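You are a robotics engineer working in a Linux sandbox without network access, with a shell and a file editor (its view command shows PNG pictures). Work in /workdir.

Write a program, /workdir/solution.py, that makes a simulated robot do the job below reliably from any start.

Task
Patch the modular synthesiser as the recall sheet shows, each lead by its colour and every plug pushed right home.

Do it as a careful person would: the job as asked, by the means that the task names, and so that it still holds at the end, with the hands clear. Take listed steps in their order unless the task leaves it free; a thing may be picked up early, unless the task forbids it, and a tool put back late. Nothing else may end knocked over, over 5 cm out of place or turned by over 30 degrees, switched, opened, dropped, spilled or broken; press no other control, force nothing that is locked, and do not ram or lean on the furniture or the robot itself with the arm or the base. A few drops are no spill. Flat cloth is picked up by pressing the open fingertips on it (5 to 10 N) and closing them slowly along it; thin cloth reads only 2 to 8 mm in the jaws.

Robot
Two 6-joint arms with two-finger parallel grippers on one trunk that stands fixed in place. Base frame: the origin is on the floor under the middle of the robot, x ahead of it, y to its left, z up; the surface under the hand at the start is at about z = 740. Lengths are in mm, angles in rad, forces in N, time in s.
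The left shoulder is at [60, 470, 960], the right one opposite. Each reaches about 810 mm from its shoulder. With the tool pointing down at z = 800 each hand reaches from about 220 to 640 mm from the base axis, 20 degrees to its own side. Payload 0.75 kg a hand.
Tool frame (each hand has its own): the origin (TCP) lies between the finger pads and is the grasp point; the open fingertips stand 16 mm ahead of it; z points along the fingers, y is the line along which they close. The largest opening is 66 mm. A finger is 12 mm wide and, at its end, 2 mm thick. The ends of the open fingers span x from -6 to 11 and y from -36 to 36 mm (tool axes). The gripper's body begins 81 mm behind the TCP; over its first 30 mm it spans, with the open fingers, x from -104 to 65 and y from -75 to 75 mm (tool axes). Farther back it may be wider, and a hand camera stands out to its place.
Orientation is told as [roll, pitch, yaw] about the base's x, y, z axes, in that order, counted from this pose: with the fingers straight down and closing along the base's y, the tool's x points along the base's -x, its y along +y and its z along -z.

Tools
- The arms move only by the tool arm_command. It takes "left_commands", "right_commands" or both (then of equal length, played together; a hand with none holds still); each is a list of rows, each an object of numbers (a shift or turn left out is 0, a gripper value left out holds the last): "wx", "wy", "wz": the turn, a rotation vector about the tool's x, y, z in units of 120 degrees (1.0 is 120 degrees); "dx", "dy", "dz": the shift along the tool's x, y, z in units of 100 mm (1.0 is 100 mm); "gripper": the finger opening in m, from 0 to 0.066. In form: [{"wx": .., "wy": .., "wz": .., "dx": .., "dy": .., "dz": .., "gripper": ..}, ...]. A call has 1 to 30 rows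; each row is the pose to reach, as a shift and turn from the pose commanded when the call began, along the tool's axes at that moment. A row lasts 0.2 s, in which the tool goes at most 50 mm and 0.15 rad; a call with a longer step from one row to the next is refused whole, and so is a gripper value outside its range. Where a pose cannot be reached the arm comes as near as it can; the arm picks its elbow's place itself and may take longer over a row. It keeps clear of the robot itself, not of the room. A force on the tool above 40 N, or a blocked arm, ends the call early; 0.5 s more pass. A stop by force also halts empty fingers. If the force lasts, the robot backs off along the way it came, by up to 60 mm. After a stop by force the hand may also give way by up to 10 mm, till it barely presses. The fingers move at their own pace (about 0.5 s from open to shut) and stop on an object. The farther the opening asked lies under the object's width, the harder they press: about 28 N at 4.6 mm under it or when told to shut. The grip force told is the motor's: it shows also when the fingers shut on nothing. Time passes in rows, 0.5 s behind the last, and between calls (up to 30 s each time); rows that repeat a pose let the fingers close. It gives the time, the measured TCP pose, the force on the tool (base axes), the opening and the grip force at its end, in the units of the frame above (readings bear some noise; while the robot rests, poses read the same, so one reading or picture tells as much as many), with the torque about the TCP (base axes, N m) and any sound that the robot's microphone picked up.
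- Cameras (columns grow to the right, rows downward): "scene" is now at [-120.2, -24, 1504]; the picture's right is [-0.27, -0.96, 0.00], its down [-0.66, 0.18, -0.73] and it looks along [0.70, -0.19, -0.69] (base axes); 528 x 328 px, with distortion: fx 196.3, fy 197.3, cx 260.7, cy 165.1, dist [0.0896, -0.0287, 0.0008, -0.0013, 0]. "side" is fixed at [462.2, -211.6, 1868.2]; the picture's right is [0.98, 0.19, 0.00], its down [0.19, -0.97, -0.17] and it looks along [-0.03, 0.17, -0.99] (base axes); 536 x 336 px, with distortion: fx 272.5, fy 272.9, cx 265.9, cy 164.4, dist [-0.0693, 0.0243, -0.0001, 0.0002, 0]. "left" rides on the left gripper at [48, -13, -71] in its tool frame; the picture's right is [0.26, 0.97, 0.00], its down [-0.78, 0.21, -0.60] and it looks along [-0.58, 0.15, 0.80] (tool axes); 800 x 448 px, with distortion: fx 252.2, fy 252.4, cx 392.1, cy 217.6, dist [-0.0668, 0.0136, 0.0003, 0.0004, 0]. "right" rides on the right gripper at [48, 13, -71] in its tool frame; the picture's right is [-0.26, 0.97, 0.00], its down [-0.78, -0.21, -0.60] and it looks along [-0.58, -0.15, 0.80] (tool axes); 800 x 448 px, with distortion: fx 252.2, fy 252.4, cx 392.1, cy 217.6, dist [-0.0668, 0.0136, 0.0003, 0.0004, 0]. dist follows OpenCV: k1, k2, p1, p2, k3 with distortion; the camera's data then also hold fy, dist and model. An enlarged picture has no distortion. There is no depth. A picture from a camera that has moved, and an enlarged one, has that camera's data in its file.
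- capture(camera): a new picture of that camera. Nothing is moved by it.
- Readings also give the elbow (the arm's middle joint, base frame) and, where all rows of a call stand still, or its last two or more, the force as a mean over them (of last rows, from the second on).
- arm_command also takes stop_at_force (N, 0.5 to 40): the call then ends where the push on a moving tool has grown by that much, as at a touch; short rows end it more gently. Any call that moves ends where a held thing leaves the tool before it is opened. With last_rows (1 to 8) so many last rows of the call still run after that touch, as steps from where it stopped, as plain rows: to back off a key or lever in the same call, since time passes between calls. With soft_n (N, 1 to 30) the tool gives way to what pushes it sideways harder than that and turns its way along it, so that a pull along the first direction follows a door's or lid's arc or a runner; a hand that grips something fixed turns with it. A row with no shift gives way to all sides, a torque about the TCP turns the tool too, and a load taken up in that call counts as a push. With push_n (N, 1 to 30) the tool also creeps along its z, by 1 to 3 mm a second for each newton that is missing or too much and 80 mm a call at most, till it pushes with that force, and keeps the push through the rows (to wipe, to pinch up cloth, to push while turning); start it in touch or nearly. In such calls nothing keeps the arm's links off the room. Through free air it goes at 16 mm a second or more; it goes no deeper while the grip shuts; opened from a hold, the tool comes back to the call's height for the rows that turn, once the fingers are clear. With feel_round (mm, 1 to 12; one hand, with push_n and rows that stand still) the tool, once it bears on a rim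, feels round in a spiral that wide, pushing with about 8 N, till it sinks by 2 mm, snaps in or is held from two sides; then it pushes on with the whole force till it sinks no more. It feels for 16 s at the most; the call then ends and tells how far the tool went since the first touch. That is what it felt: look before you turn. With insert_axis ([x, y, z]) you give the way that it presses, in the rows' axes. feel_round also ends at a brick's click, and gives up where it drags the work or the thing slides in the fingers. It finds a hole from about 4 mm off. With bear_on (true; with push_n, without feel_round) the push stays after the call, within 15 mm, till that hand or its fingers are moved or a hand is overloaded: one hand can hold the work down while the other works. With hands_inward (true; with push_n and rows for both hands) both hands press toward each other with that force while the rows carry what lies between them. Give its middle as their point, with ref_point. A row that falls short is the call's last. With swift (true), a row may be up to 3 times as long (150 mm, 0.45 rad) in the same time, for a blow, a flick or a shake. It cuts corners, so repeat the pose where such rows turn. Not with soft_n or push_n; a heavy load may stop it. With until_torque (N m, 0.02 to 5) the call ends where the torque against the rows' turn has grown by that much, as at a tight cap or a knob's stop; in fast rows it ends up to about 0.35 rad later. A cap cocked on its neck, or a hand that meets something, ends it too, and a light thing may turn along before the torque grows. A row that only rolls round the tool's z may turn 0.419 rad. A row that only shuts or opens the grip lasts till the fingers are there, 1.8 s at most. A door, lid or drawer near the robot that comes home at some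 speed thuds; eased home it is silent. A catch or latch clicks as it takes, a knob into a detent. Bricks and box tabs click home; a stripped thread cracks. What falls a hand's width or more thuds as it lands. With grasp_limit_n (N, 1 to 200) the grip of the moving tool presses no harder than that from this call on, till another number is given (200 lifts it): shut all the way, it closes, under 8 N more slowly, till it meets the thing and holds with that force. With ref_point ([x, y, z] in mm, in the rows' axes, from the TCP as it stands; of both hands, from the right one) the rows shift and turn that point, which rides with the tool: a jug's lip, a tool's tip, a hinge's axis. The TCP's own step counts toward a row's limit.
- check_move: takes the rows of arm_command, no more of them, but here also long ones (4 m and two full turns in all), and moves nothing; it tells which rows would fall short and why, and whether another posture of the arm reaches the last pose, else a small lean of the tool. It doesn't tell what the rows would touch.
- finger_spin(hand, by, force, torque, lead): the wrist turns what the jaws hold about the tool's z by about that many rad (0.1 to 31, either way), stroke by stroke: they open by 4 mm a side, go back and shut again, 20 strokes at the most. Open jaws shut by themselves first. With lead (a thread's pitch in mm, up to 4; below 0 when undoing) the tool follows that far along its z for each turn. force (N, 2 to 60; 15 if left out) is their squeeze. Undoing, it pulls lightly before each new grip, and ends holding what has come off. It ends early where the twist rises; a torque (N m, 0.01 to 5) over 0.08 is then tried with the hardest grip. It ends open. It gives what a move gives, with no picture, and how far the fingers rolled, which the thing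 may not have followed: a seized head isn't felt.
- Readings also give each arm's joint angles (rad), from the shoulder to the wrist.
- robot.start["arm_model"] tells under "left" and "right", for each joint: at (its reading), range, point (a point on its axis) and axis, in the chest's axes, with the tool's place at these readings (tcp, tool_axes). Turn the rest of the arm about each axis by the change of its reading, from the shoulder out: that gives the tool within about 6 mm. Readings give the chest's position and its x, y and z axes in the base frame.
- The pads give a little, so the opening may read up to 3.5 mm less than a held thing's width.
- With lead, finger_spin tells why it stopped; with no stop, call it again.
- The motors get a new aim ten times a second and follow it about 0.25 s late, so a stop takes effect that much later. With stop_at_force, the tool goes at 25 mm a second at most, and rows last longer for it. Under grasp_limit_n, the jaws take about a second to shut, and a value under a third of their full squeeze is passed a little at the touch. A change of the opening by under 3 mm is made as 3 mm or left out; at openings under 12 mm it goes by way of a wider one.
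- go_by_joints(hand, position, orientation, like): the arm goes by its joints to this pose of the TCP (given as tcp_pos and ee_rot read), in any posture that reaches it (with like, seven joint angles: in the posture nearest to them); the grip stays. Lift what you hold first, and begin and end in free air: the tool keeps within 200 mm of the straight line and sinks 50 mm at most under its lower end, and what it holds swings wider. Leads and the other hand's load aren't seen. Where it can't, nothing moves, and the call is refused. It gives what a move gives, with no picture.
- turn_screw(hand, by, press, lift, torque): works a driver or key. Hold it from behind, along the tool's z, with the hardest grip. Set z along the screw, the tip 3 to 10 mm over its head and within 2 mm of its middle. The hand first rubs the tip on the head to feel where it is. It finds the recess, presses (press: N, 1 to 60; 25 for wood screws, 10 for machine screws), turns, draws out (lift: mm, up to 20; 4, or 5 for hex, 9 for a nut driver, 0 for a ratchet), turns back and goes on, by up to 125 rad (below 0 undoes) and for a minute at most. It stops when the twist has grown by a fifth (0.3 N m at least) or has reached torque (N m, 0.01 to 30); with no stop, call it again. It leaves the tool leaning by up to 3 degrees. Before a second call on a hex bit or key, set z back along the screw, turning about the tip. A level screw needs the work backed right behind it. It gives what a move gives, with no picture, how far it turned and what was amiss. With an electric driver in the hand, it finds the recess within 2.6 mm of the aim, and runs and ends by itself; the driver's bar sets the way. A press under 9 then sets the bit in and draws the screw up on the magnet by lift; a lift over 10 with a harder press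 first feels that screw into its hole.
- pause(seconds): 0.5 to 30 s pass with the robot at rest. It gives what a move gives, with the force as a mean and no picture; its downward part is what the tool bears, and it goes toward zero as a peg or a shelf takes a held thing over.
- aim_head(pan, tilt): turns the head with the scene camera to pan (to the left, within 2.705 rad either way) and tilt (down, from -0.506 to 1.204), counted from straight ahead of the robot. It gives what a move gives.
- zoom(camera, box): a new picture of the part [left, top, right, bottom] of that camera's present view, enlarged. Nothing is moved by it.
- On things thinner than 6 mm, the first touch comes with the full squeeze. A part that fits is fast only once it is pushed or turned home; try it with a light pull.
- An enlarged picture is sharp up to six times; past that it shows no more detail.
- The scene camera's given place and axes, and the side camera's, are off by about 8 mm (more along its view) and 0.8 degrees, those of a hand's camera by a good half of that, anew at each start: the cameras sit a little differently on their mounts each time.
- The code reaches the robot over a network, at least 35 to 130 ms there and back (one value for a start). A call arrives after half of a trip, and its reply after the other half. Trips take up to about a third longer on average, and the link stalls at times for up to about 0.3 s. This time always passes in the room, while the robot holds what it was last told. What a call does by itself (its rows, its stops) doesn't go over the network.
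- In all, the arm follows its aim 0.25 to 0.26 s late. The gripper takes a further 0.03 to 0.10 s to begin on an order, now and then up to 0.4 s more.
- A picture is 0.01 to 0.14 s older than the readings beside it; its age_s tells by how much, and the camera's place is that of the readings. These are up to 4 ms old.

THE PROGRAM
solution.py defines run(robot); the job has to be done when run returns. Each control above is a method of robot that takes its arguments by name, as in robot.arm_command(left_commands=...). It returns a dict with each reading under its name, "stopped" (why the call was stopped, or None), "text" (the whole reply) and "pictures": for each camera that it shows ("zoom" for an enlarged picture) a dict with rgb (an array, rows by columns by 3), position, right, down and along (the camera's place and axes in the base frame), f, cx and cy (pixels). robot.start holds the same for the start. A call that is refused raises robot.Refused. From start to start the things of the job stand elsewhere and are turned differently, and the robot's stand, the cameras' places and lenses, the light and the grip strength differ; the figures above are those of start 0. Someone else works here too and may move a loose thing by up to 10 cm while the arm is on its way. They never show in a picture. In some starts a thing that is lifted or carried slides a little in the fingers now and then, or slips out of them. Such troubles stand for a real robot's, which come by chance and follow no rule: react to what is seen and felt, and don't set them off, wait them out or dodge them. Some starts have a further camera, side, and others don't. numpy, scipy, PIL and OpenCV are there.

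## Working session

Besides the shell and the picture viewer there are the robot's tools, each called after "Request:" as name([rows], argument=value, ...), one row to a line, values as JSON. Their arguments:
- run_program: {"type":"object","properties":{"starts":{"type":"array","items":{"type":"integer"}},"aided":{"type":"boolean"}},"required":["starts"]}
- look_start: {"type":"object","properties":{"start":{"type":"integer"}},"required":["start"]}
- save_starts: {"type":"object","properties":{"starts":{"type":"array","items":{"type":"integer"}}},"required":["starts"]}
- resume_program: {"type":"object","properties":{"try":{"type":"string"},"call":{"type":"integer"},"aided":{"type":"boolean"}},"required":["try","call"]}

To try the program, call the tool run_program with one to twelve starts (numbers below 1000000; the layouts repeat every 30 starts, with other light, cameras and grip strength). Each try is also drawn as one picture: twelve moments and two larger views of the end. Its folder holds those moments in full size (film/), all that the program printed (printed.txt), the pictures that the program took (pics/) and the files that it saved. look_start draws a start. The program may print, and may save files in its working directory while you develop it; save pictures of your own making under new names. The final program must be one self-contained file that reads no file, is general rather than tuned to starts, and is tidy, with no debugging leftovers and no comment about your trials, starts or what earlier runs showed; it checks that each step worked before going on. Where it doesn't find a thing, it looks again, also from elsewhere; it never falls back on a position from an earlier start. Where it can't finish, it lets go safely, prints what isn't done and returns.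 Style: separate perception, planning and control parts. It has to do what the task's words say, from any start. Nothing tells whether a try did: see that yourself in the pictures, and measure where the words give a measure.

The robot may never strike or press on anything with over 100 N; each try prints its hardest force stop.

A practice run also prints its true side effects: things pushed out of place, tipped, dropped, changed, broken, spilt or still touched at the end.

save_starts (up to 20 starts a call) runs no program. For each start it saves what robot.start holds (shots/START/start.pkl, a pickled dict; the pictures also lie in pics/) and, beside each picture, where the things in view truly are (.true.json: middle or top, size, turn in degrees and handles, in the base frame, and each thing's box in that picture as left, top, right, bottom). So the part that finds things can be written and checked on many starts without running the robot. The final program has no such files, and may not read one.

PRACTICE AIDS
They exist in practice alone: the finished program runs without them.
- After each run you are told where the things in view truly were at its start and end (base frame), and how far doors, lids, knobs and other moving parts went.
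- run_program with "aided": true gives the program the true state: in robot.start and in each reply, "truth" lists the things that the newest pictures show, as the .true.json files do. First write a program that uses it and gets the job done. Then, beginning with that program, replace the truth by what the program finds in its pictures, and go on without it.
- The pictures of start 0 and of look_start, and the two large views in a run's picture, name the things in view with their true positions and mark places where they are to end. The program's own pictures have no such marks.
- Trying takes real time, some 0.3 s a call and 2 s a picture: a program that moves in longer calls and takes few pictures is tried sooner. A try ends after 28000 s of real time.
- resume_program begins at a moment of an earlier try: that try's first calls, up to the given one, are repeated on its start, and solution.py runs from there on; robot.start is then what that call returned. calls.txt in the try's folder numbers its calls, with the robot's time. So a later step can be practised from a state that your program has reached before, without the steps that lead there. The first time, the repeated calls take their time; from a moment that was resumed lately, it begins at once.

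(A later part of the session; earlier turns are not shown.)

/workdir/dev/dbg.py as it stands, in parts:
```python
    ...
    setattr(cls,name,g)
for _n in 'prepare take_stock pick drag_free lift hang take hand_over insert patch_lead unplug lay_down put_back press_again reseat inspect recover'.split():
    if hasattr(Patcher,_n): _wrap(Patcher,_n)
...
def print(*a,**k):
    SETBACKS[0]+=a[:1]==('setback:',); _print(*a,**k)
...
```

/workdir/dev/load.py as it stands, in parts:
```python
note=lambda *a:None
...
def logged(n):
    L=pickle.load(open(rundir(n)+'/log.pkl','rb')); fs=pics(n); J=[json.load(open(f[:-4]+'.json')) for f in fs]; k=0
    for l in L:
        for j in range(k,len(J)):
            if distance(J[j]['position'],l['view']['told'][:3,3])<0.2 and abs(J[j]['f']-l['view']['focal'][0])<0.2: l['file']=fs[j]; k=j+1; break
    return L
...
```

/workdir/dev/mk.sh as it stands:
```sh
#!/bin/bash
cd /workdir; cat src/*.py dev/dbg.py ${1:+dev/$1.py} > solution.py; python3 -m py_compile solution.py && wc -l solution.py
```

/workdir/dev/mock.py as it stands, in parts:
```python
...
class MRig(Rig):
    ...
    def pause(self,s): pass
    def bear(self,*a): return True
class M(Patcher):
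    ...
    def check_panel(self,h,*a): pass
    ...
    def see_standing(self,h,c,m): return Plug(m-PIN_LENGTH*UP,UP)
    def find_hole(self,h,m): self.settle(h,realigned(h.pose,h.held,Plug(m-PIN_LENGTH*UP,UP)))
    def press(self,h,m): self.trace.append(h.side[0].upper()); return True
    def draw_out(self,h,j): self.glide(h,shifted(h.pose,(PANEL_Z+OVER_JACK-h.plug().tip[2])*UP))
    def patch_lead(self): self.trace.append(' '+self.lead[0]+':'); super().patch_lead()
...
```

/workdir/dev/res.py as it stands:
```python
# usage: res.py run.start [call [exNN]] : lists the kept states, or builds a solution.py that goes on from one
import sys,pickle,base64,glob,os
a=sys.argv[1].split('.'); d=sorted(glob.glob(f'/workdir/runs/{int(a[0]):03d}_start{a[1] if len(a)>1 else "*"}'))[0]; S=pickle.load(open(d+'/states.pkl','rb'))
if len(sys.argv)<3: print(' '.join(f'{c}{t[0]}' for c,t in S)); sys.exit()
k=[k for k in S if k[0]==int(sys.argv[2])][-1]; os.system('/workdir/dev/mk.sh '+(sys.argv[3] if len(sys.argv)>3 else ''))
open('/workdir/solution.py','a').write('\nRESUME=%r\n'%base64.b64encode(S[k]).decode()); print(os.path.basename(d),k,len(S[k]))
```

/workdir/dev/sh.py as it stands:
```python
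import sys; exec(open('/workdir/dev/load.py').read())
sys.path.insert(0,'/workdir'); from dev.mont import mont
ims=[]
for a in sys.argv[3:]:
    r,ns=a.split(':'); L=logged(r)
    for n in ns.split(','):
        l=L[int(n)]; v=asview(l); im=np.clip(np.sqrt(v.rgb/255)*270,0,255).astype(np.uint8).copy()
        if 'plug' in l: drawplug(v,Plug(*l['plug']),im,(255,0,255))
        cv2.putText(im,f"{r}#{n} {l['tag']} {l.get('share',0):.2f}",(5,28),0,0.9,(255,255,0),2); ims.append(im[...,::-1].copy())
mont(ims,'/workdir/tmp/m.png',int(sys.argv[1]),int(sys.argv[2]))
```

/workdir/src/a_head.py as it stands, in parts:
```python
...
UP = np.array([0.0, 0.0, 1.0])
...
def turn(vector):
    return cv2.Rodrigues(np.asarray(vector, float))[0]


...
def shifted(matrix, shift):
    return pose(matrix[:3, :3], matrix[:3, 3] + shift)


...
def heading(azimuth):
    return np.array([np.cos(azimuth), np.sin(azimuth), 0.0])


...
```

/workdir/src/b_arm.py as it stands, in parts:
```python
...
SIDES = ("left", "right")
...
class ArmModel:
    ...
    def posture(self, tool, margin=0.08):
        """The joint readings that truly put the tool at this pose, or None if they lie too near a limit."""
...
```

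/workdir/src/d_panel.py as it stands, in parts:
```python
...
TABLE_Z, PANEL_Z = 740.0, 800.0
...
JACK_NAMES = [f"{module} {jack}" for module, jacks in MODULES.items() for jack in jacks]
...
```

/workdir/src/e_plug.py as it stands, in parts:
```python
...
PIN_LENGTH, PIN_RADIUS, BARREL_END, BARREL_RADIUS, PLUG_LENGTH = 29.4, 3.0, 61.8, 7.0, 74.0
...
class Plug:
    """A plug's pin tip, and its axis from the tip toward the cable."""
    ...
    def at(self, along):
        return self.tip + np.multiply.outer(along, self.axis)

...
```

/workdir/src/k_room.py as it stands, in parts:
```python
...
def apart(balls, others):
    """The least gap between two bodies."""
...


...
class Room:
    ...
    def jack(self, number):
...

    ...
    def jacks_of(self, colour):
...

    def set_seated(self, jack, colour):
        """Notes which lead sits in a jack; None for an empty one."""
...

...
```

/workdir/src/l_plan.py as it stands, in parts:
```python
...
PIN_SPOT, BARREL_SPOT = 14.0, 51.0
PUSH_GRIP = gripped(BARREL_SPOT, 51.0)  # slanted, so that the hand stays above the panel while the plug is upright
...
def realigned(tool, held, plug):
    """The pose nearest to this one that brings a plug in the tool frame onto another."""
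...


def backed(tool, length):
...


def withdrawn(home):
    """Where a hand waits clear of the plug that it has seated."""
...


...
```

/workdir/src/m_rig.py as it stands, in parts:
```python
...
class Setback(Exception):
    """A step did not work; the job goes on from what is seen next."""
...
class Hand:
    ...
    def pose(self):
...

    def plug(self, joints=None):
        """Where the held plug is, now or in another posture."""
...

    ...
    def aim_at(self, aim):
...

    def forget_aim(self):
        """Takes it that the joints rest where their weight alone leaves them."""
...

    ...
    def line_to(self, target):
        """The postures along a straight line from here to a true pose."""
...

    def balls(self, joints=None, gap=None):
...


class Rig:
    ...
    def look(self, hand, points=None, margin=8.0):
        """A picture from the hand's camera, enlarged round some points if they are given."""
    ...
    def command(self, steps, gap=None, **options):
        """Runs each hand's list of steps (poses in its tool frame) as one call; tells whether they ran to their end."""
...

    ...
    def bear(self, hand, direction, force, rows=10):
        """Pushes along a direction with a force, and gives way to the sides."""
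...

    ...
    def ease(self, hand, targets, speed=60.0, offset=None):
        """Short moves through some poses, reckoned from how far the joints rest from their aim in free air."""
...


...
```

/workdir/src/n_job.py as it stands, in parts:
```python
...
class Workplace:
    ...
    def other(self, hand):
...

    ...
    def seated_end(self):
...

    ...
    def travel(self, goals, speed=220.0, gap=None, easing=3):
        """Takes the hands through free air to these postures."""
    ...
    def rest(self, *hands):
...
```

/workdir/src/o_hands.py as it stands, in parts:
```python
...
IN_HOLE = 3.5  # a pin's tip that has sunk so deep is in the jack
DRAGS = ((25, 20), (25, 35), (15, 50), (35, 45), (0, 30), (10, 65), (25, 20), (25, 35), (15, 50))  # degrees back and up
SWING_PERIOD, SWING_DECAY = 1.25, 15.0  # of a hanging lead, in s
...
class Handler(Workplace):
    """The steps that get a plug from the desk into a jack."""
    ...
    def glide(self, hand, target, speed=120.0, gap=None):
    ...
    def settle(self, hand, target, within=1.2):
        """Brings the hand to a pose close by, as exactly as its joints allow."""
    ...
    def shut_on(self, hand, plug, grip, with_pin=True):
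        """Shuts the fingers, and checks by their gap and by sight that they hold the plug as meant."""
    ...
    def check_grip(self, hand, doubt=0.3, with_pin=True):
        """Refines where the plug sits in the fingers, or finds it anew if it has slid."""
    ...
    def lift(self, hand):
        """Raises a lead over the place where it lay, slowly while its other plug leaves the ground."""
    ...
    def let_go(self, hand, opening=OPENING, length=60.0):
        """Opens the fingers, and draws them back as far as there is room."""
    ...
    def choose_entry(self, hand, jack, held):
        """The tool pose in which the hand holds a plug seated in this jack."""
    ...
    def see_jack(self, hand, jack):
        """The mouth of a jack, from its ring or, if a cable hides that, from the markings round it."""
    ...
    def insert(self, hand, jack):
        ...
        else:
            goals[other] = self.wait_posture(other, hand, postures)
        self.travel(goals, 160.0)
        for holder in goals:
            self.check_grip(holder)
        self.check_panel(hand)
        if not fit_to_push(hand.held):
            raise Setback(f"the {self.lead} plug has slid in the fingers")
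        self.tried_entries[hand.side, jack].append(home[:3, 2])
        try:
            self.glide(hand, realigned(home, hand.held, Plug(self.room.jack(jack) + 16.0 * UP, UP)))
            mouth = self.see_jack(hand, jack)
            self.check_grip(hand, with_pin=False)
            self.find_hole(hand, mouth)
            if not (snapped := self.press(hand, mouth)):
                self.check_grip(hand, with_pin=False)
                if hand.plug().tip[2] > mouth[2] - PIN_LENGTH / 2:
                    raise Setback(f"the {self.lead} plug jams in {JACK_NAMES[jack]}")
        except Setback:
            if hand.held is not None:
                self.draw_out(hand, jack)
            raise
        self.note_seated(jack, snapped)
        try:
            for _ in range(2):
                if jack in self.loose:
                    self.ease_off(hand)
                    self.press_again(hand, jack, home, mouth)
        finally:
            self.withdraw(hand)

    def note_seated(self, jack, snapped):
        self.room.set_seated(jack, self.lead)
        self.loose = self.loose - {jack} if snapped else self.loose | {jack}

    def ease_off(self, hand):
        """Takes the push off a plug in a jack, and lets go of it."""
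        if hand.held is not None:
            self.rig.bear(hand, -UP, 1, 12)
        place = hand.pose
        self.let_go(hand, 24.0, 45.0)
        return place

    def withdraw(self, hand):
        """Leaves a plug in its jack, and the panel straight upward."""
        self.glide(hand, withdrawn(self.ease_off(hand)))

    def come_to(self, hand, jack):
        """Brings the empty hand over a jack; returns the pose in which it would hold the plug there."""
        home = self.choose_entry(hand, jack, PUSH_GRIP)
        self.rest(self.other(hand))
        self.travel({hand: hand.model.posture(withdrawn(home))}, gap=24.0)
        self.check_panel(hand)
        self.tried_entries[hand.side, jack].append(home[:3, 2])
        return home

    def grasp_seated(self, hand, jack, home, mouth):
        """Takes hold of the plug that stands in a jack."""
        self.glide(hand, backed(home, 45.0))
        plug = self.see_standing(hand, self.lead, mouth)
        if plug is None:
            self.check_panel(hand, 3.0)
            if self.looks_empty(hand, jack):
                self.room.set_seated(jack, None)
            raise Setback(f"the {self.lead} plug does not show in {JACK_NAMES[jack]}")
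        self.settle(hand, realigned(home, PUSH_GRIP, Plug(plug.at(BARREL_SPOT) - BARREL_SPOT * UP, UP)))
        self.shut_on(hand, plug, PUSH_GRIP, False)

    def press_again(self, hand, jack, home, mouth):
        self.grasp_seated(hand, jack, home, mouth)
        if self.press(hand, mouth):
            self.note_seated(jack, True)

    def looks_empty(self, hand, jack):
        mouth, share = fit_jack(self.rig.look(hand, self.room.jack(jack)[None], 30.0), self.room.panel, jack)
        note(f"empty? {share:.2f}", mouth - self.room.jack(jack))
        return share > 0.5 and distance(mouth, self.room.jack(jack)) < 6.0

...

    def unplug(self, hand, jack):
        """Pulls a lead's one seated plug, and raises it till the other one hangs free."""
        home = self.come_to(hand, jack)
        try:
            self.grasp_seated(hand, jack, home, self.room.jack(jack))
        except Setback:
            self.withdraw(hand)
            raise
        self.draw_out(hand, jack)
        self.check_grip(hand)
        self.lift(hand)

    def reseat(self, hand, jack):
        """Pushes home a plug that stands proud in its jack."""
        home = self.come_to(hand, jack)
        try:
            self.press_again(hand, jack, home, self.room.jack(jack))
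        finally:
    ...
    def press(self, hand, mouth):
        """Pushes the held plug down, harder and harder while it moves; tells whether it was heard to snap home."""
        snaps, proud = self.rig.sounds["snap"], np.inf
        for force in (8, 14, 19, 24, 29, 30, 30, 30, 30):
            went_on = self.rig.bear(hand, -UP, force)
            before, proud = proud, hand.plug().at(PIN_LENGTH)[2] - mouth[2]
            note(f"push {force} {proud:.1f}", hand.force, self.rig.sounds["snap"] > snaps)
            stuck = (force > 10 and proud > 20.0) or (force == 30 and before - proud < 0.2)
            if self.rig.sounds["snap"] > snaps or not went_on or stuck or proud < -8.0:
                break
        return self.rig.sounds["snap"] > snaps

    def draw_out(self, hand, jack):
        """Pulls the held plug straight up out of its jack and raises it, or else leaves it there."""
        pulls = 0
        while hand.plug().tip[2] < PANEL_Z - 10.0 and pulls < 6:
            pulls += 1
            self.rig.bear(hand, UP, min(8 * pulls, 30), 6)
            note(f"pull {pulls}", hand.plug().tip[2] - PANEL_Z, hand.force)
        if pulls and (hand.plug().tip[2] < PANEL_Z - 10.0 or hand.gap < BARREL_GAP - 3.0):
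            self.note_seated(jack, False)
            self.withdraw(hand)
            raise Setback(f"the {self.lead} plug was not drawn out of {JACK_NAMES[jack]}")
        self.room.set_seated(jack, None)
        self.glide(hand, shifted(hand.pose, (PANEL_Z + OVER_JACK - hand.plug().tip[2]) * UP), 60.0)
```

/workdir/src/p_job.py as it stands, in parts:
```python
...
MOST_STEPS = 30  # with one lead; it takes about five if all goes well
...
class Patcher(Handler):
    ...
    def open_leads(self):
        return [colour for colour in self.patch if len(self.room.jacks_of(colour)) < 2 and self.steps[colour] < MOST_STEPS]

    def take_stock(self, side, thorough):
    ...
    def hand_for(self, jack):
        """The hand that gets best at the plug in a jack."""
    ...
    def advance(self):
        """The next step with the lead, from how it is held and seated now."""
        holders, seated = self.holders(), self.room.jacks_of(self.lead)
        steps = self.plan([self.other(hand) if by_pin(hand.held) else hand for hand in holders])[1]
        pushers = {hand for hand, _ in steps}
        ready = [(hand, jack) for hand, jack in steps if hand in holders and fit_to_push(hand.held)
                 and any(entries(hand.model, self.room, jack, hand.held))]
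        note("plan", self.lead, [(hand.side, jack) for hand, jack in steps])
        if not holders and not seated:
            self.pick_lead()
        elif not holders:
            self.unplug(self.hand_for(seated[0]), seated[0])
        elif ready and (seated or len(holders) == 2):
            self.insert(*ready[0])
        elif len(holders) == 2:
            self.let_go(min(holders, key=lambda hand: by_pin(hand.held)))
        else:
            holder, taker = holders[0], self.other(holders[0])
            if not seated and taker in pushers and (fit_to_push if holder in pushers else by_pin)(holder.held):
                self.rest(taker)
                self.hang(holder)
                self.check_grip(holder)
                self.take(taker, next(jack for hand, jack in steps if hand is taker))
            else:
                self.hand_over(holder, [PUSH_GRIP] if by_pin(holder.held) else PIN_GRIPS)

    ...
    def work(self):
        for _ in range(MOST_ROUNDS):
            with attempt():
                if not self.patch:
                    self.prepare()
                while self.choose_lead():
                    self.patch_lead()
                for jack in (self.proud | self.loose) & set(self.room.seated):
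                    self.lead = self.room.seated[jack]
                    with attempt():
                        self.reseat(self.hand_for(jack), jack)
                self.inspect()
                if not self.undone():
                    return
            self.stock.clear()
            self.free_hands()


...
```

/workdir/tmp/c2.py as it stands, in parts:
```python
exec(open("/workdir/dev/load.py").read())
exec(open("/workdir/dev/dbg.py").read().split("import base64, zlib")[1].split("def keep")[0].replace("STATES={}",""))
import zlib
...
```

```bash
cd /workdir && cut -c1-160 runs/046_start72/printed.txt | grep -v "^ *$"; python3 - <<'E'
exec(open("/workdir/dev/load.py").read())
L=logged('46.72'); print([(n,l['tag']) for n,l in enumerate(L)])
import os; os.system('python3 dev/sh.py 3 460 46.72:'+','.join(str(n) for n,l in enumerate(L) if l['tag']=='peek'))
E
```

```text
plan white [('left', 6)]
>insert white left 6 t=753 c=472
  chose at 0.45
  azimuth -24 [ 1.   0.8  1.4 -1.1  0.5  1.6]
  grip#0 left 0.3 0.72
  holds at 47.6 slant 50.8 [-0.2  5.7] 12.2
  jack 0.69 [-2.3  0.8  0.3]
  grip#3 left 0.3 0.74
  holds at 47.4 slant 50.8 [-0.1  5.9] 12.2
  probe [-0.  -0.9 -0.4] [0.2 0.1 2.2]
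  probe [ 1.9 -0.1 -2. ] [0.  2.7 1.8]
  probe [ 2.2 -0.3 -4.1] [ 2.4 -1.2  2.3]
  push 8 21.3 [-0.9  1.5  7.2] False
  push 14 20.0 [-1.2  2.4 12. ] False
  pull [ -2.    2.5 -11.3]
  pull [ -4.5   3.7 -10.9]
  pull [ 3.7  2.5 29.7]
  swept [-2.2  0.7  0.5] [-1.4  2.1  0.4]
  probe [-0.  -1.8  1.1] [ 0.3 -1.2  0.8]
  probe [ 1.4 -2.1  0. ] [-3.   3.2  1.7]
  probe [ 2.  -2.9  0.1] [-1.4  0.5  6.6]
  probe [ 0.8 -0.6  0.2] [-1.1  1.5  1.5]
  probe [ 2.7 -1.7  0. ] [0.9 0.4 7.1]
  probe [ 2.7 -1.6  0.1] [ 1.5 -2.3  3.6]
  probe [ 0.5 -0.2  0. ] [-2.9  1.4  2.7]
  probe [ 1.5 -0.6  0.3] [-2.1  4.   3.4]
  probe [ 1.4 -1.3  0.5] [-1.8  3.6  1.7]
  probe [-0.7  0.3  1.4] [-2.6  2.8  0.7]
  probe [-0.3 -0.   0.1] [-0.1  0.4  4.3]
  probe [-0.2 -0.1  0. ] [-0.6  1.9  2.8]
  probe [-2.5 -1.   0.1] [-2.1  2.   3.3]
  probe [-1.9 -1.6  0. ] [-3.3  3.5  4.4]
  probe [-1.5 -1.7  0.1] [-2.6  0.6  4.2]
  probe [-3.6 -0.1  0.5] [-0.1  0.3  1.4]
  probe [-2.6 -0.3  0.1] [-1.   1.8  1.5]
  probe [-2.4 -1.8  0.2] [-1.7  3.9  3.2]
  probe [-1.6 -1.3  0.3] [ 0.3 -0.8  2.4]
  probe [-1.7 -1.1  0.1] [0.1 0.1 3.9]
  probe [-1.6 -1.1  0.2] [ 0.4 -1.   4.7]
  probe [-0.6 -0.8  1. ] [-1.   0.1  1. ]
  probe [-0.4 -0.7  0.2] [-1.6  0.5  6. ]
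  probe [-0.4 -0.7  0.1] [-0.8 -1.3  4.6]
FAILED 851.3 Setback('the white plug does not find the hole') ['run:2489', 'job:2514', 'advance:2275', 'insert:2029', 'fh:2508', 'find_hole:2137']
seated 5 t 851.3 real 297
[(0, 'check_grip'), (1, 'check_panel'), (2, 'see_jack'), (3, 'check_grip'), (4, 'peek'), (5, 'peek')]
```

View /workdir/tmp/m.png

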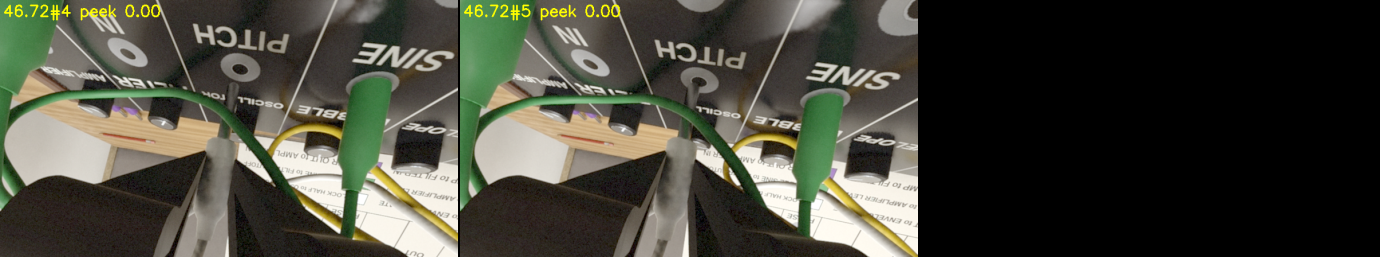

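```bash
cd /workdir && for s in 72 69; do grep -n -A32 "push 30" runs/043_start$s/printed.txt | grep -v "chose\|fit#" | cut -c1-130 | head -30; echo; done; grep -h "pull " runs/034_*/printed.txt runs/02*/printed.txt runs/03[0-3]*/printed.txt| head -30
```

```text
457:    push 30 2.0 [ 1.9  1.8 29.8] False
458:    push 30 1.8 [ 4.7 -0.4 30.6] False
459-    pull 8 -27.047311698475255 [12.7 -9.6 21.6]
460-    pull 16 -27.091131403108875 [10.6 -8.1  7.1]
461-    pull 24 -25.778764598598514 [ 9.  -8.6 -1. ]
462-    pull 30 -24.514608257255873 [  9.4 -11.2 -10.2]
463-    STOPPED stopped in row 6 (left hand): the arm was blocked; the commanded pose is now the measured 
464-    pull 30 -22.84931747218127 [  9.7 -13.4 -16.7]
465-    pull 30 -22.46831947728674 [ 8.1 -9.8 -5.7]
466-setback: the white plug can't be pulled out
467-  >recover white t=803 c=504
468-  plan white [('left', 6)]
469-  >unplug white left 1 t=809 c=507
471-    standing white 0.54 [-1.7  1.4 -1. ] [1.3 0.3]
472-    panel check 0.34 [-2.   0.3] 0.5
473-    empty? 0.00 [0. 0. 0.]
474-setback: the white plug does not show in CLOCK HALF
475-  >recover white t=820 c=520
476-  plan white [('left', 6)]
477-  >unplug white left 1 t=826 c=523
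479-    panel check 0.52 [-0.8  1.1] 0.3
480-    standing white 0.90 [-2.7  3.2  1.2] [ 0.2 -0.6]
481-    grip#164 left 1.5 0.68
482-    holds at 49.2 slant 52.0 [-0.   4.7] 13.0
483-    pull 8 -28.43987349553754 [ 3.6 -3.6 -5.4]
484-    pull 16 -28.25641798717072 [  6.4  -6.3 -14.4]
485-    HEARD heard: pop
486-    pull 24 11.833153441424543 [  3.4  -2.8 -10.2]
487-    grip#165 left 0.3 0.74
488-    holds at 49.2 slant 52.4 [-0.1  5.3] 13.0

336:    push 30 2.7 [-0.8  4.9 30.4] False
337:    push 30 2.8 [ 2.   1.7 31.1] False
338-    pull 8 -27.227680888671784 [11.1 -8.1 18.4]
339-    pull 16 -26.133462149051525 [ 8.8 -7.3  4.5]
340-    pull 24 -24.43659277532163 [  9.3 -10.7  -3.6]
341-    pull 30 -22.59591498428756 [  9.  -12.8 -11.6]
342-    STOPPED stopped in row 5 (left hand): the arm was blocked; the commanded pose is now the measured 
343-    pull 30 -22.60180137341615 [  9.2 -15.8 -14. ]
344-    pull 30 -21.776212608862238 [  7.9 -10.2  -5.1]
345-setback: the white plug can't be pulled out
346-  >recover white t=710 c=442
347-  plan white [('right', 6)]
348-  >unplug white left 1 t=717 c=445
350-    standing white 0.93 [-1.9 -1.8  1.3] [ 0.3 -0.5]
351-    grip#141 left 1.5 0.75
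352-    holds at 48.8 slant 51.5 [-0.4  5.6] 12.2
353-    pull 8 -26.899224986238323 [ 3.2 -2.  -5. ]
354-    HEARD heard: pop
355-    pull 16 -6.39292443817078 [ 2.3 -3.2 -8.8]
356-    grip#142 left 0.3 0.83
357-    holds at 48.7 slant 50.5 [-0.2  5.8] 12.2
358-    >lift white left t=735 c=457
362-      STOPPED stopped in row 9 (left hand): the arm was blocked; the commanded pose is now the measured 
363-setback: a free move was cut short (stopped in row 9 (left hand): the arm was blocked; the commanded pose is now the measured 
364-  >recover white t=750 c=464
365-    grip#145 left 0.3 0.44
366-    grip#145 left 4.0 0.74
367-    holds at 46.3 slant 66.6 [ 0.3 10.1] 12.5
368-  plan white [('left', 1), ('right', 6)]
369-  >hand_over white left t=750 c=465

    pull 8 -28.252323783468796 [ 2.  -4.  -2.5]
    pull 16 -28.019326781555037 [  6.2  -9.  -14.3]
    pull 24 -27.25657563164191 [  6.9 -10.6 -20.4]
    pull 30 -26.5277022768513 [  7.6 -13.9 -22.9]
    pull 30 -25.472436144522817 [  7.9  -9.9 -11.1]
    pull 30 -24.128823433820457 [  7.1 -12.7 -19.9]
    pull 8 -23.19124764311414 [ 4.6 -7.1 -5.9]
    pull 16 -22.87179626688726 [  6.2  -9.4 -13.1]
    pull 24 -21.708207607386043 [  6.  -11.4 -18.6]
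    pull 30 -21.90508206385789 [  7.1 -14.6 -22. ]
    pull 30 -20.823182407515105 [  8.  -10.2 -11.7]
    pull 30 -20.677065437596525 [  6.2 -11.2 -19.4]
    pull 8 -20.48864136066993 [ 1.3 -2.5 -2.5]
    pull 16 -19.860008855251863 [  6.   -9.5 -13.8]
    pull 24 -19.367059962136864 [  5.4 -10.1 -19.2]
    pull 30 -19.570674287909355 [  8.  -14.8 -21.9]
    pull 30 -18.696669721332682 [  7.3  -9.4 -10.3]
    pull 30 -18.035427152113243 [  8.4 -12.9 -21.3]
    pull 8 -18.40410239906771 [ 1.7 -2.6 -2.7]
    pull 16 5.249754212204948 [ 3.  -5.5 -7.6]
    pull 8 -28.07665031445015 [ 3.  -4.5 -4.2]
    pull 16 -26.964558565303378 [  5.3  -7.9 -12.7]
    pull 24 22.386053011308377 [ 0.5 -1.5 -6.8]
```

```bash
cd /workdir && python3 - <<'E'
from dev.ed import *
sub('o_hands','stuck = (force > 10 and proud > 20.0) or','stuck = (force > 10 and proud > (23.0 if force < 15 else 20.0)) or')
E
cat > dev/ex24.py <<'E'

class Done(Exception): pass
_fh=Handler.find_hole
def peek(self,hand): self.rig.look(hand, hand.plug().at(np.array([0.,40.])), 40.0)
def sweep(self,hand,mouth,R):
    hover=realigned(hand.pose, hand.held, Plug(mouth + 5.0*UP, UP))
    self.settle(hand,hover,1.0); peek(self,hand)
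    self.rig.ease(hand,[shifted(hover,R*heading(a)) for a in np.linspace(0,2.3*np.pi,20)]+[hover],40.0)
    note('swept',hand.plug().tip-mouth,hand.force); self.settle(hand,hover,1.0); peek(self,hand)
def twist_pull(self,hand,force):
    axis=hand.held.axis; p=hand.held.at(50.)
    steps=[pose(place=p)@pose(turn(axis*a))@pose(place=-p) for a in (0.05,0.1,0.05,0,-0.05,-0.1,-0.05,0,0)]
    self.rig.command({hand:steps},push_n=force,insert_axis=list(map(float,hand.pose[:3,:3].T@UP)),soft_n=2)
    hand.forget_aim()
def fh(self,hand,mouth):
    for R in (18,25):
        sweep(self,hand,mouth,R)
        self.glide(hand,shifted(hand.pose,11*UP)); mouth=self.see_jack(hand,6); self.check_grip(hand,with_pin=False)
        _fh(self,hand,mouth)
        if self.press(hand,mouth): peek(self,hand); raise Done
        self.rig.bear(hand,-UP,1,12); note('eased',hand.force)
        for k in range(1,7):
            if hand.plug().tip[2]<mouth[2]-1: twist_pull(self,hand,min(8*k,30)); note('pull',hand.plug().tip-mouth,hand.force)
        self.check_grip(hand,with_pin=False)
    raise Done
Handler.find_hole=fh
def job(w,tag): w.advance()
def snapshot(*a): pass
E
python3 dev/res.py 43.72 472 ex24
cat > dev/last.sh <<'E'
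#!/bin/bash
# prints the newest try's log; draws its pictures with a given tag
cd /workdir; d=$(ls -d runs/* | tail -1); cut -c1-160 $d/printed.txt | grep -v "^ *$" | grep -v "chose at"
[ -n "$1" ] && python3 - <<F
exec(open("/workdir/dev/load.py").read())
r='$d'[5:].replace('_start','.'); L=logged(r)
import os; os.system(f'python3 dev/sh.py ${2:-3} ${3:-460} {r}:'+','.join(str(n) for n,l in enumerate(L) if l['tag']=='$1'))
F
true
E
chmod +x dev/last.sh
```

```text
2523 solution.py
043_start72 (472, 'advance') 196274
```

Request:
resume_program(try="043_start72", call=472)

```text
start 72: the program ran to its end; ended at 842 s after 55 calls; force stops 0; side effects: modular white lead b is still touched; modular green lead is still touched; picture: runs/047_start72/film.png
truly, at the start (base frame, mm): yellow patch lead middle [468.0, 372.0, 743.0]; yellow patch plug middle [592.0, 402.0, 747.0], turned 94.0 degrees; yellow patch plug middle [595.0, 357.0, 747.0], turned 94.0 degrees; white patch lead middle [416.0, -291.0, 743.0]; white patch plug middle [540.0, -260.0, 747.0], turned 94.0 degrees; white patch plug middle [543.0, -305.0, 747.0], turned 94.0 degrees; blue patch lead middle [433.0, 293.0, 743.0]; blue patch plug middle [559.0, 316.0, 747.0], turned 90.0 degrees; blue patch plug middle [559.0, 271.0, 747.0], turned 90.0 degrees; green patch lead middle [498.0, -108.0, 743.0]; green patch plug middle [626.0, -116.0, 747.0], turned 76.0 degrees; green patch plug middle [615.0, -160.0, 747.0], turned 76.0 degrees; red patch lead middle [328.0, 550.0, 743.0]; red patch plug middle [441.0, 491.0, 747.0], turned 52.0 degrees; red patch plug middle [414.0, 455.0, 747.0], turned 52.0 degrees; purple patch lead middle [539.0, -200.0, 743.0]
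truly, at the end (base frame, mm): yellow patch lead middle [494.0, 58.0, 847.0]; yellow patch plug middle [479.0, 84.0, 808.0], turned -173.0 degrees; yellow patch plug middle [486.0, 139.0, 808.0], turned 95.0 degrees; white patch lead middle [492.0, 39.0, 850.0]; white patch plug middle [444.0, 144.0, 808.0], turned -95.0 degrees; white patch plug middle [464.0, -28.0, 807.0], turned 87.0 degrees; blue patch lead middle [433.0, 293.0, 743.0]; blue patch plug middle [559.0, 316.0, 747.0], turned 90.0 degrees; blue patch plug middle [559.0, 271.0, 747.0], turned 90.0 degrees; green patch lead middle [461.0, -63.0, 837.0]; green patch plug middle [414.0, -78.0, 808.0], turned 178.0 degrees; green patch plug middle [471.0, 28.0, 808.0], turned -30.0 degrees; red patch lead middle [328.0, 550.0, 743.0]; red patch plug middle [441.0, 491.0, 747.0], turned 52.0 degrees; red patch plug middle [414.0, 455.0, 747.0], turned 52.0 degrees; purple patch lead middle [512.0, -232.0, 743.0]
one() ['run:2489', 'job:2522', 'advance:2275', 'insert:2029', 'fh:2515']
                                                                                                                                                                                                                                                                                                                                                                                                                                                                                                                                                                                                                                                                                                                                                                                                                                                                                                                                                                                                                                                                                                                                                                                                                                                                                                                                                                                     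                                                                                                                                                                                                                                                                                                                                                                                                                                                                                                                                                                                                                                                                                                                                                                                                                                                                                                                                                                                                                                                                                                           
seated 5 t 842.3 real 276
```

```bash
cd /workdir && dev/last.sh peek 2 600
```

```text
plan white [('left', 6)]
>insert white left 6 t=753 c=472
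  azimuth -24 [ 1.   0.8  1.4 -1.1  0.5  1.6]
  grip#0 left 0.3 0.75
  holds at 47.5 slant 51.2 [-0.1  5.4] 12.2
  jack 0.67 [-1.8  0.5  0.4]
  grip#3 left 0.3 0.72
  holds at 47.3 slant 51.1 [-0.1  5.5] 12.2
  swept [1.  3.5 4.6] [-0.5  3.4  0.1]
  jack 0.66 [-1.6  0.4  0.2]
  grip#7 left 0.3 0.72
  grip#7 left 10.0 0.79
  holds at 45.3 slant 53.8 [0.4 8.9] 12.2
  probe [ 1.8 -0.4  1.5] [ 0.6 -0.9  1.3]
  probe [ 0.  -0.3 -1.7] [-3.2  3.3  6.2]
  probe [-0.5 -0.2 -2.3] [-4.2  4.8  6.6]
  probe [ 0.  -0.3 -6.7] [-5.9  5.6  2.5]
  push 8 19.3 [-4.9  5.8  6. ] False
  push 14 13.2 [-3.6  4.3 10.7] False
  push 19 6.8 [-1.5  2.7 15.4] False
  push 24 3.4 [-1.2  3.4 20.9] False
  push 29 2.7 [-0.9  4.  27.6] False
  push 30 2.7 [ 2.1  1.7 29.2] False
  eased [ 9.2 -6.8 12.6]
  pull [ -0.8   1.7 -25. ] [ 4.7 -5.3 -5.6]
  pull [ -3.8   4.6 -13.3] [-4.5  1.4 -3.4]
  pull [12.5  6.  66.2] [-0.7  0.5 -0.3]
  grip#8 left 0.3 0.74
  holds at 46.1 slant 53.7 [-0.1  7.6] 12.2
  swept [2.5 0.4 8.3] [-1.2  3.   0.1]
  jack 0.64 [-4.3  3.8  0.5]
  grip#12 left 0.3 0.76
  holds at 46.2 slant 53.7 [-0.1  7.3] 12.2
  probe [ 0.8 -0.3 -3.5] [-1.6  2.7  1.8]
  push 8 20.4 [-1.6  2.   5.5] False
  push 14 18.1 [-0.9  1.8 11. ] False
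  push 19 8.9 [-1.9  2.7 15. ] False
  push 24 -1.2 [-1.   2.9 20.1] True
FAILED 842.3 Done() ['run:2489', 'job:2522', 'advance:2275', 'insert:2029', 'fh:2515']
seated 5 t 842.3 real 276
```

View /workdir/tmp/m.png

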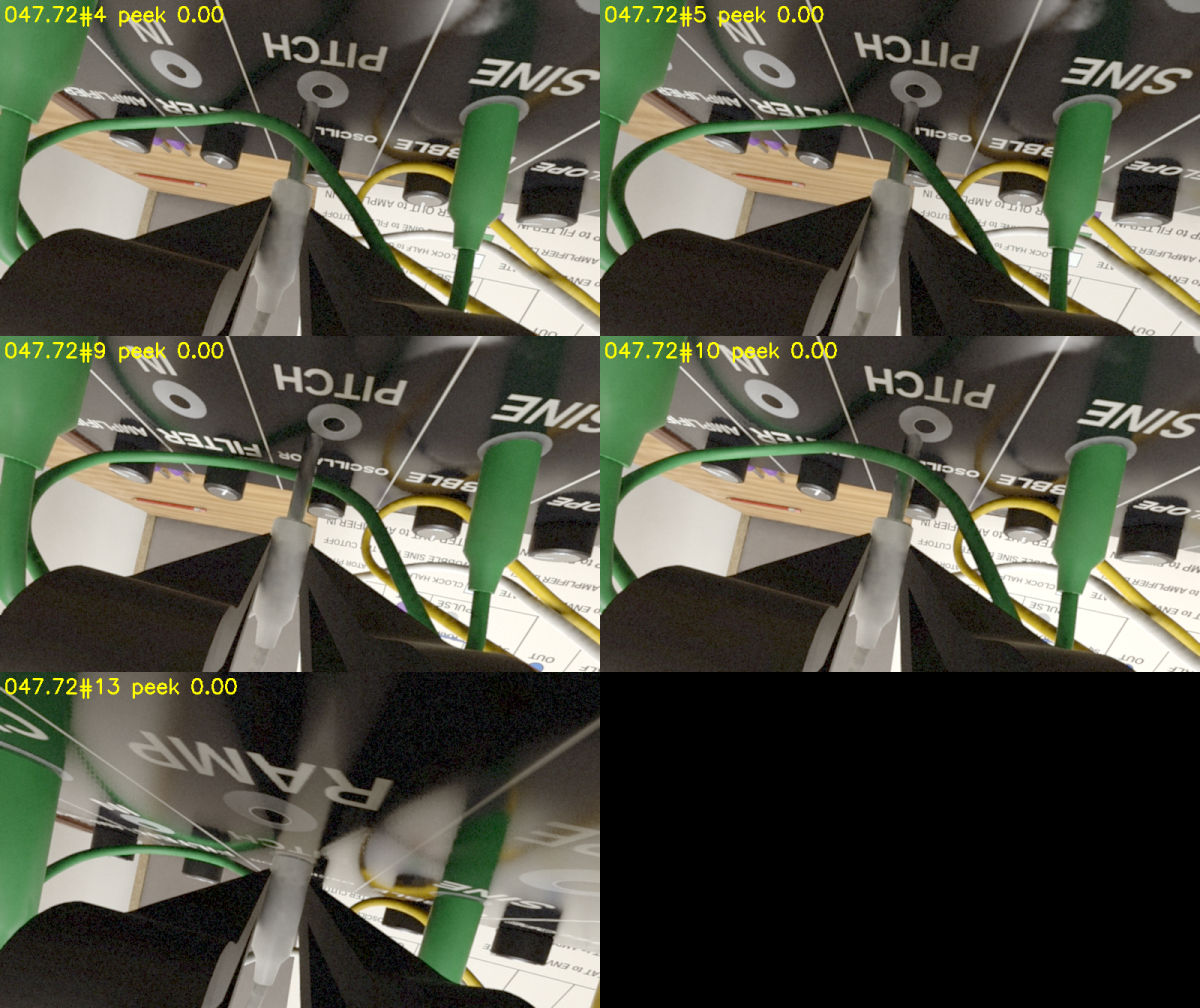

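```bash
cd /workdir && python3 - <<'E'
from dev.ed import *
cut('m_rig','    def bear(','        hand.forget_aim()\n        hand.aim_at(hand.aims_along','''    def bear(self, hand, direction, force, rows=10, twist=0.0):
        """Pushes the held plug along a direction with a force, giving way to the sides; it may be twisted to and fro."""
        axis, middle = hand.pose[:3, :3].T @ direction, hand.held.at(BARREL_SPOT)
        steps = [pose(place=middle) @ pose(turn(angle * axis)) @ pose(place=-middle)
                 for angle in twist * np.sin(2 * np.pi * np.minimum(np.arange(1, rows + 1) / 8, 1.0)).round(6)]
        went_on = self.command({hand: steps}, push_n=force, insert_axis=list(map(float, axis)), soft_n=2)
''')
cut('o_hands','''        self.tried_entries[hand.side, jack].append(home[:3, 2])
        try:
            self.glide(hand, realigned(home''','    def note_seated(','''        self.tried_entries[hand.side, jack].append(home[:3, 2])
        try:
            self.glide(hand, realigned(home, hand.held, Plug(self.room.jack(jack) + 16.0 * UP, UP)))
            mouth = self.see_jack(hand, jack)
            self.check_grip(hand, with_pin=False)
            if self.tries(jack) > 1:
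                self.sidestep(hand, mouth, self.tries(jack))
            self.find_hole(hand, mouth)
            snapped = self.press(hand, mouth)
            if not snapped and (self.tries(jack) < MOST_ENTRIES or hand.plug().tip[2] > mouth[2] - PIN_LENGTH / 2):
                raise Setback(f"the {self.lead} plug did not go home in {JACK_NAMES[jack]}")
        except Setback:
            if hand.held is not None:
                self.draw_out(hand, jack)
            raise
        self.note_seated(jack, snapped)
        self.withdraw(hand)

    def tries(self, jack):
        return sum(len(self.tried_entries[side, jack]) for side in SIDES)

    def sidestep(self, hand, mouth, number):
        """Brings the pin down beside its jack: a cable that leans on the pin gets caught under the barrel, so change sides."""
        for angle in 2.4 * (number + np.arange(5)):
            stops = [realigned(hand.pose, hand.held, Plug(mouth + aside * heading(angle) + height * UP, UP))
                     for aside, height in ((0.0, 45.0), (14.0, 45.0), (14.0, 4.0), (0.0, 4.0))]
            if apart(hand.balls(hand.line_to(stops[2])[-1]), self.room.plugs) > 2.0:
                note("sidestep", heading(angle))
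                self.rig.ease(hand, stops)
                return

''')
cut('o_hands','    def ease_off(','    def looks_empty(','''    def withdraw(self, hand):
        """Eases off a plug in a jack, lets go of it, and leaves the panel straight upward."""
        if hand.held is not None:
            self.rig.bear(hand, -UP, 1, 12)
        goal = withdrawn(hand.pose)
        self.let_go(hand, 24.0, 45.0)
        self.glide(hand, goal)

    def grasp_seated(self, hand, jack):
        """Takes hold of the plug that stands in a jack."""
        home = self.choose_entry(hand, jack, PUSH_GRIP)
        self.rest(self.other(hand))
        self.travel({hand: hand.model.posture(withdrawn(home))}, gap=24.0)
        self.check_panel(hand)
        try:
            self.glide(hand, backed(home, 45.0))
            plug = self.see_standing(hand, self.lead, self.room.jack(jack))
            if plug is None:
                self.check_panel(hand, 3.0)
                if self.looks_empty(hand, jack):
                    self.room.set_seated(jack, None)
                raise Setback(f"the {self.lead} plug does not show in {JACK_NAMES[jack]}")
            self.settle(hand, realigned(home, PUSH_GRIP, Plug(plug.at(BARREL_SPOT) - BARREL_SPOT * UP, UP)))
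            self.shut_on(hand, plug, PUSH_GRIP, False)
        except Setback:
            self.tried_entries[hand.side, jack].append(home[:3, 2])
            self.withdraw(hand)
            raise

''')
cut('o_hands','    def unplug(','    def find_hole(','''    def unplug(self, hand, jack):
        """Pulls a plug; unless the lead's other one is seated, raises it till that hangs free."""
        self.grasp_seated(hand, jack)
        self.draw_out(hand, jack)
        self.check_grip(hand)
        if not self.seated_end():
            self.lift(hand)

    def reseat(self, hand, jack):
        """Pushes home a plug that stands proud in its jack."""
        self.grasp_seated(hand, jack)
        try:
            self.press(hand, self.room.jack(jack))
        finally:
            self.withdraw(hand)

''')
cut('o_hands','    def draw_out(','        if pulls and','''    def draw_out(self, hand, jack):
        """Twists and pulls the held plug up out of its jack and raises it, or else leaves it there."""
        pulls = 0
        while hand.plug().tip[2] < PANEL_Z - 10.0 and pulls < 7:
            if not pulls:
                self.rig.bear(hand, -UP, 1, 12)
            pulls += 1
            self.rig.bear(hand, UP, min(2 + 6 * pulls, 30), 9, twist=0.08)
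            note(f"pull {pulls}", hand.plug().tip[2] - PANEL_Z, hand.force)
''')
sub('o_hands','DRAGS = (','MOST_ENTRIES = 8  # after so many tries a plug that does not snap home is left as deep as it goes\nDRAGS = (')
sub('p_job','''        return [colour for colour in self.patch if len(self.room.jacks_of(colour)) < 2 and self.steps[colour] < MOST_STEPS]
''','''        return [colour for colour in self.patch if self.steps[colour] < MOST_STEPS
                and (len(self.room.jacks_of(colour)) < 2 or self.to_redo(colour))]

    def to_redo(self, colour):
        """The jacks in which a lead's plug sits without having snapped home."""
        return [jack for jack in self.room.jacks_of(colour) if jack in self.loose and self.tries(jack) < MOST_ENTRIES]
''')
sub('p_job','''            self.unplug(self.hand_for(seated[0]), seated[0])
''','''            jack = (self.to_redo(self.lead) + seated)[0]
            self.unplug(self.hand_for(jack), jack)
''')
sub('p_job','for jack in (self.proud | self.loose) & set(self.room.seated):','for jack in self.proud & set(self.room.seated):')
sub('dev/dbg.py',"lay_down put_back press_again reseat","lay_down draw_out reseat")
sub('dev/mock.py',"def bear(self,*a)","def bear(self,*a,**k)")
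E
cat > dev/ex23.py <<'E'

def job(w,tag): w.patch_lead(); print('loose',w.loose)
def snapshot(*a): pass
E
python3 dev/res.py 43.72 472 ex23; sed -n '/def advance/,/def release/p' src/p_job.py
```

```text
2504 solution.py
043_start72 (472, 'advance') 196274
    def advance(self):
        """The next step with the lead, from how it is held and seated now."""
        holders, seated = self.holders(), self.room.jacks_of(self.lead)
        steps = self.plan([self.other(hand) if by_pin(hand.held) else hand for hand in holders])[1]
        pushers = {hand for hand, _ in steps}
        ready = [(hand, jack) for hand, jack in steps if hand in holders and fit_to_push(hand.held)
                 and any(entries(hand.model, self.room, jack, hand.held))]
        note("plan", self.lead, [(hand.side, jack) for hand, jack in steps])
        if not holders and not seated:
            self.pick_lead()
        elif not holders:
            jack = (self.to_redo(self.lead) + seated)[0]
            self.unplug(self.hand_for(jack), jack)
        elif ready and (seated or len(holders) == 2):
            self.insert(*ready[0])
        elif len(holders) == 2:
            self.let_go(min(holders, key=lambda hand: by_pin(hand.held)))
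        else:
            holder, taker = holders[0], self.other(holders[0])
            if not seated and taker in pushers and (fit_to_push if holder in pushers else by_pin)(holder.held):
                self.rest(taker)
                self.hang(holder)
                self.check_grip(holder)
                self.take(taker, next(jack for hand, jack in steps if hand is taker))
            else:
                self.hand_over(holder, [PUSH_GRIP] if by_pin(holder.held) else PIN_GRIPS)

    def release(self, hand):
```

Request:
resume_program(try="043_start72", call=472)

```text
start 72: the program ran to its end; ended at 912 s after 97 calls; force stops 0; side effects: none; picture: runs/048_start72/film.png
truly, at the start (base frame, mm): yellow patch lead middle [468.0, 372.0, 743.0]; yellow patch plug middle [592.0, 402.0, 747.0], turned 94.0 degrees; yellow patch plug middle [595.0, 357.0, 747.0], turned 94.0 degrees; white patch lead middle [416.0, -291.0, 743.0]; white patch plug middle [540.0, -260.0, 747.0], turned 94.0 degrees; white patch plug middle [543.0, -305.0, 747.0], turned 94.0 degrees; blue patch lead middle [433.0, 293.0, 743.0]; blue patch plug middle [559.0, 316.0, 747.0], turned 90.0 degrees; blue patch plug middle [559.0, 271.0, 747.0], turned 90.0 degrees; green patch lead middle [498.0, -108.0, 743.0]; green patch plug middle [626.0, -116.0, 747.0], turned 76.0 degrees; green patch plug middle [615.0, -160.0, 747.0], turned 76.0 degrees; red patch lead middle [328.0, 550.0, 743.0]; red patch plug middle [441.0, 491.0, 747.0], turned 52.0 degrees; red patch plug middle [414.0, 455.0, 747.0], turned 52.0 degrees; purple patch lead middle [539.0, -200.0, 743.0]
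truly, at the end (base frame, mm): yellow patch lead middle [490.0, 62.0, 847.0]; yellow patch plug middle [475.0, 88.0, 808.0], turned -173.0 degrees; yellow patch plug middle [483.0, 143.0, 808.0], turned 94.0 degrees; white patch lead middle [488.0, 43.0, 850.0]; white patch plug middle [440.0, 149.0, 808.0], turned -95.0 degrees; white patch plug middle [460.0, -24.0, 808.0], turned 92.0 degrees; blue patch lead middle [433.0, 293.0, 743.0]; blue patch plug middle [559.0, 316.0, 747.0], turned 90.0 degrees; blue patch plug middle [559.0, 271.0, 747.0], turned 90.0 degrees; green patch lead middle [456.0, -59.0, 835.0]; green patch plug middle [410.0, -73.0, 808.0], turned 179.0 degrees; green patch plug middle [468.0, 32.0, 808.0], turned -29.0 degrees; red patch lead middle [328.0, 550.0, 743.0]; red patch plug middle [441.0, 491.0, 747.0], turned 52.0 degrees; red patch plug middle [414.0, 455.0, 747.0], turned 52.0 degrees; purple patch lead middle [512.0, -232.0, 743.0]
-0.7  2.4 14.8] False
    push 24 -1.7 [-1.6  4.2 20.3] True
loose set()
                                                                                                                                                                                                                                                                                                                                                                                                                                                                                                                                                                                                                                                                                                                                                                                                                                                                                                                                                                                                                                                                                                                                                                                                                                                                                                                                                                                     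                                                                                                                                                                                                                                                                                                                                                                                                                                                                                                                                                                                                                                                                                                                                                                                                                                                                                                                                                                                                                                                                                                           
seated 6 t 912.5 real 482
```

```bash
cd /workdir && dev/last.sh
```

```text
>patch_lead white t=753 c=472
  plan white [('left', 6)]
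  >insert white left 6 t=753 c=472
    azimuth -24 [ 1.   0.8  1.4 -1.1  0.5  1.6]
    grip#0 left 0.3 0.75
    holds at 47.5 slant 51.2 [-0.1  5.4] 12.2
    jack 0.67 [-1.8  0.5  0.4]
    grip#3 left 0.3 0.71
    holds at 47.3 slant 51.1 [-0.1  5.5] 12.2
    probe [ 1.9 -0.2  0.1] [0.3 1.8 2.2]
    probe [ 1.2 -0.4 -0.4] [-4.5  5.7  4.9]
    probe [ 1.4 -1.  -0.1] [-2.9  4.   5.2]
    probe [ 0.7  0.7 -0.9] [-1.5  3.   1.8]
    probe [ 1.3 -0.7 -0.5] [-1.6  0.3  3.9]
    probe [ 1.4 -0.6 -0.5] [-1.   1.   5.4]
    probe [-2.3  0.9 -1. ] [-0.9  0.8  0.7]
    probe [-1.1 -0.  -2.3] [-2.3  3.4  2.7]
    probe [ 0.2 -0.3 -1.6] [-2.3  3.   2.6]
    deep probe [ 0.2 -0.2 -6.3] [-3.   3.8  5. ]
    push 8 19.6 [-1.4  2.2  7.3] False
    push 14 12.2 [-0.9  1.6 10.2] False
    push 19 9.5 [-2.8  4.7 16.4] False
    push 24 3.1 [-1.9  3.9 20.5] False
    push 29 2.0 [-1.5  5.5 27. ] False
    push 30 1.6 [ 0.9  3.4 30.4] False
    push 30 1.6 [ 6.1 -1.8 31.8] False
    >draw_out white left 6 t=802 c=502
      pull 1 -25.08200383218275 [ 4.8 -5.1 -6.1]
      pull 2 -20.71249398146233 [  2.4  -4.4 -13. ]
      pull 3 57.12171948969126 [-0.3  0.4  0. ]
setback: the white plug did not go home in OSCILLATOR PITCH
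  >recover white t=813 c=507
    grip#4 left 0.3 0.79
    holds at 46.9 slant 51.2 [-0.3  5.9] 12.2
  plan white [('left', 6)]
  >insert white left 6 t=813 c=508
    azimuth -20 [ 1.   0.8  1.3 -1.1  0.6  1.6]
    grip#5 left 0.3 0.77
    holds at 46.8 slant 51.3 [-0.3  6.1] 12.2
    jack 0.68 [-6.9  5.8  0.8]
    panel check 0.37 [-6.3  5. ] 0.5
    >draw_out white left 6 t=818 c=514
setback: the synthesiser has been shifted
  >recover white t=821 c=515
    grip#9 left 0.3 0.79
    holds at 46.7 slant 51.4 [-0.3  6.3] 12.2
  plan white [('left', 6)]
  >insert white left 6 t=821 c=516
    azimuth -20 [ 1.   0.8  1.4 -1.1  0.6  1.7]
    grip#10 left 0.3 0.81
    holds at 46.7 slant 51.5 [-0.2  6.3] 12.2
    jack 0.62 [-0.2  0.1  0.4]
    grip#13 left 0.3 0.72
    holds at 46.5 slant 51.5 [-0.2  6.7] 12.2
    sidestep [0.6 0.8 0. ]
    probe [ 0.3 -0.1 -1.6] [-5.6  7.1  5.8]
    probe [ 0.9 -0.7 -1.6] [-4.1  3.6  7.7]
    probe [ 1.  -0.7 -1.6] [-4.   3.5 10.3]
    deep probe [ 0.9 -0.7 -1.5] [-2.4  2.5  8.4]
    probe [-1.9 -0.  -1.2] [ 0.7 -0.2  1.6]
    probe [-0.8  0.8 -6.3] [-2.5  2.9  1.2]
    push 8 19.7 [-3.4  3.9  6.4] False
    push 14 18.0 [-2.7  3.6 11.4] False
    push 19 9.5 [-2.   3.5 15.2] False
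    push 24 3.0 [-1.4  3.5 20.9] False
    push 29 2.3 [-0.5  4.2 27. ] False
    push 30 1.8 [ 1.2  3.4 30. ] False
    push 30 1.9 [ 5.9 -1.6 31.4] False
    >draw_out white left 6 t=865 c=543
      pull 1 -25.00399369050706 [ 6.2 -5.5 -7. ]
      pull 2 -14.20572370960349 [-4.3  1.9 -3.2]
      pull 3 61.496536903486344 [-0.3  0.1 -0.2]
setback: the white plug did not go home in OSCILLATOR PITCH
  >recover white t=876 c=548
    grip#14 left 0.3 0.73
    holds at 45.9 slant 51.6 [-0.2  7.4] 12.2
  plan white [('left', 6)]
  >insert white left 6 t=876 c=549
    azimuth -20 [ 1.   0.8  1.4 -1.1  0.6  1.7]
    grip#15 left 0.3 0.78
    holds at 45.8 slant 51.5 [-0.2  7.7] 12.2
    jack 0.67 [-2.9  2.9  0.9]
    grip#18 left 0.3 0.79
    holds at 45.6 slant 51.7 [-0.1  8.1] 12.2
    sidestep [-1.  -0.2  0. ]
    probe [ 0.1  0.6 -0.8] [-0.3 -0.4  2.3]
    probe [ 2.  -0.  -2.8] [-0.7  2.7  1.4]
    probe [ 2.5  0.  -4.2] [ 2.2 -2.2  1.4]
    push 8 20.2 [-0.3  1.6  7.1] False
    push 14 19.1 [-0.6  2.2 12.1] False
    push 19 5.3 [-0.7  2.4 14.8] False
    push 24 -1.7 [-1.6  4.2 20.3] True
loose set()
seated 6 t 912.5 real 482
```

```bash
cd /workdir && python3 - <<'E'
from dev.ed import *
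sub('o_hands','for force in (8, 14, 19, 24, 29, 30, 30, 30, 30):','for force in (8, 14, 19, 24, 29, 30, 30, 30):')
sub('o_hands','(force == 30 and before - proud < 0.2)','(force == 30 and before - proud < 0.7)')
E
dev/mk.sh
```

```text
2501 solution.py
```

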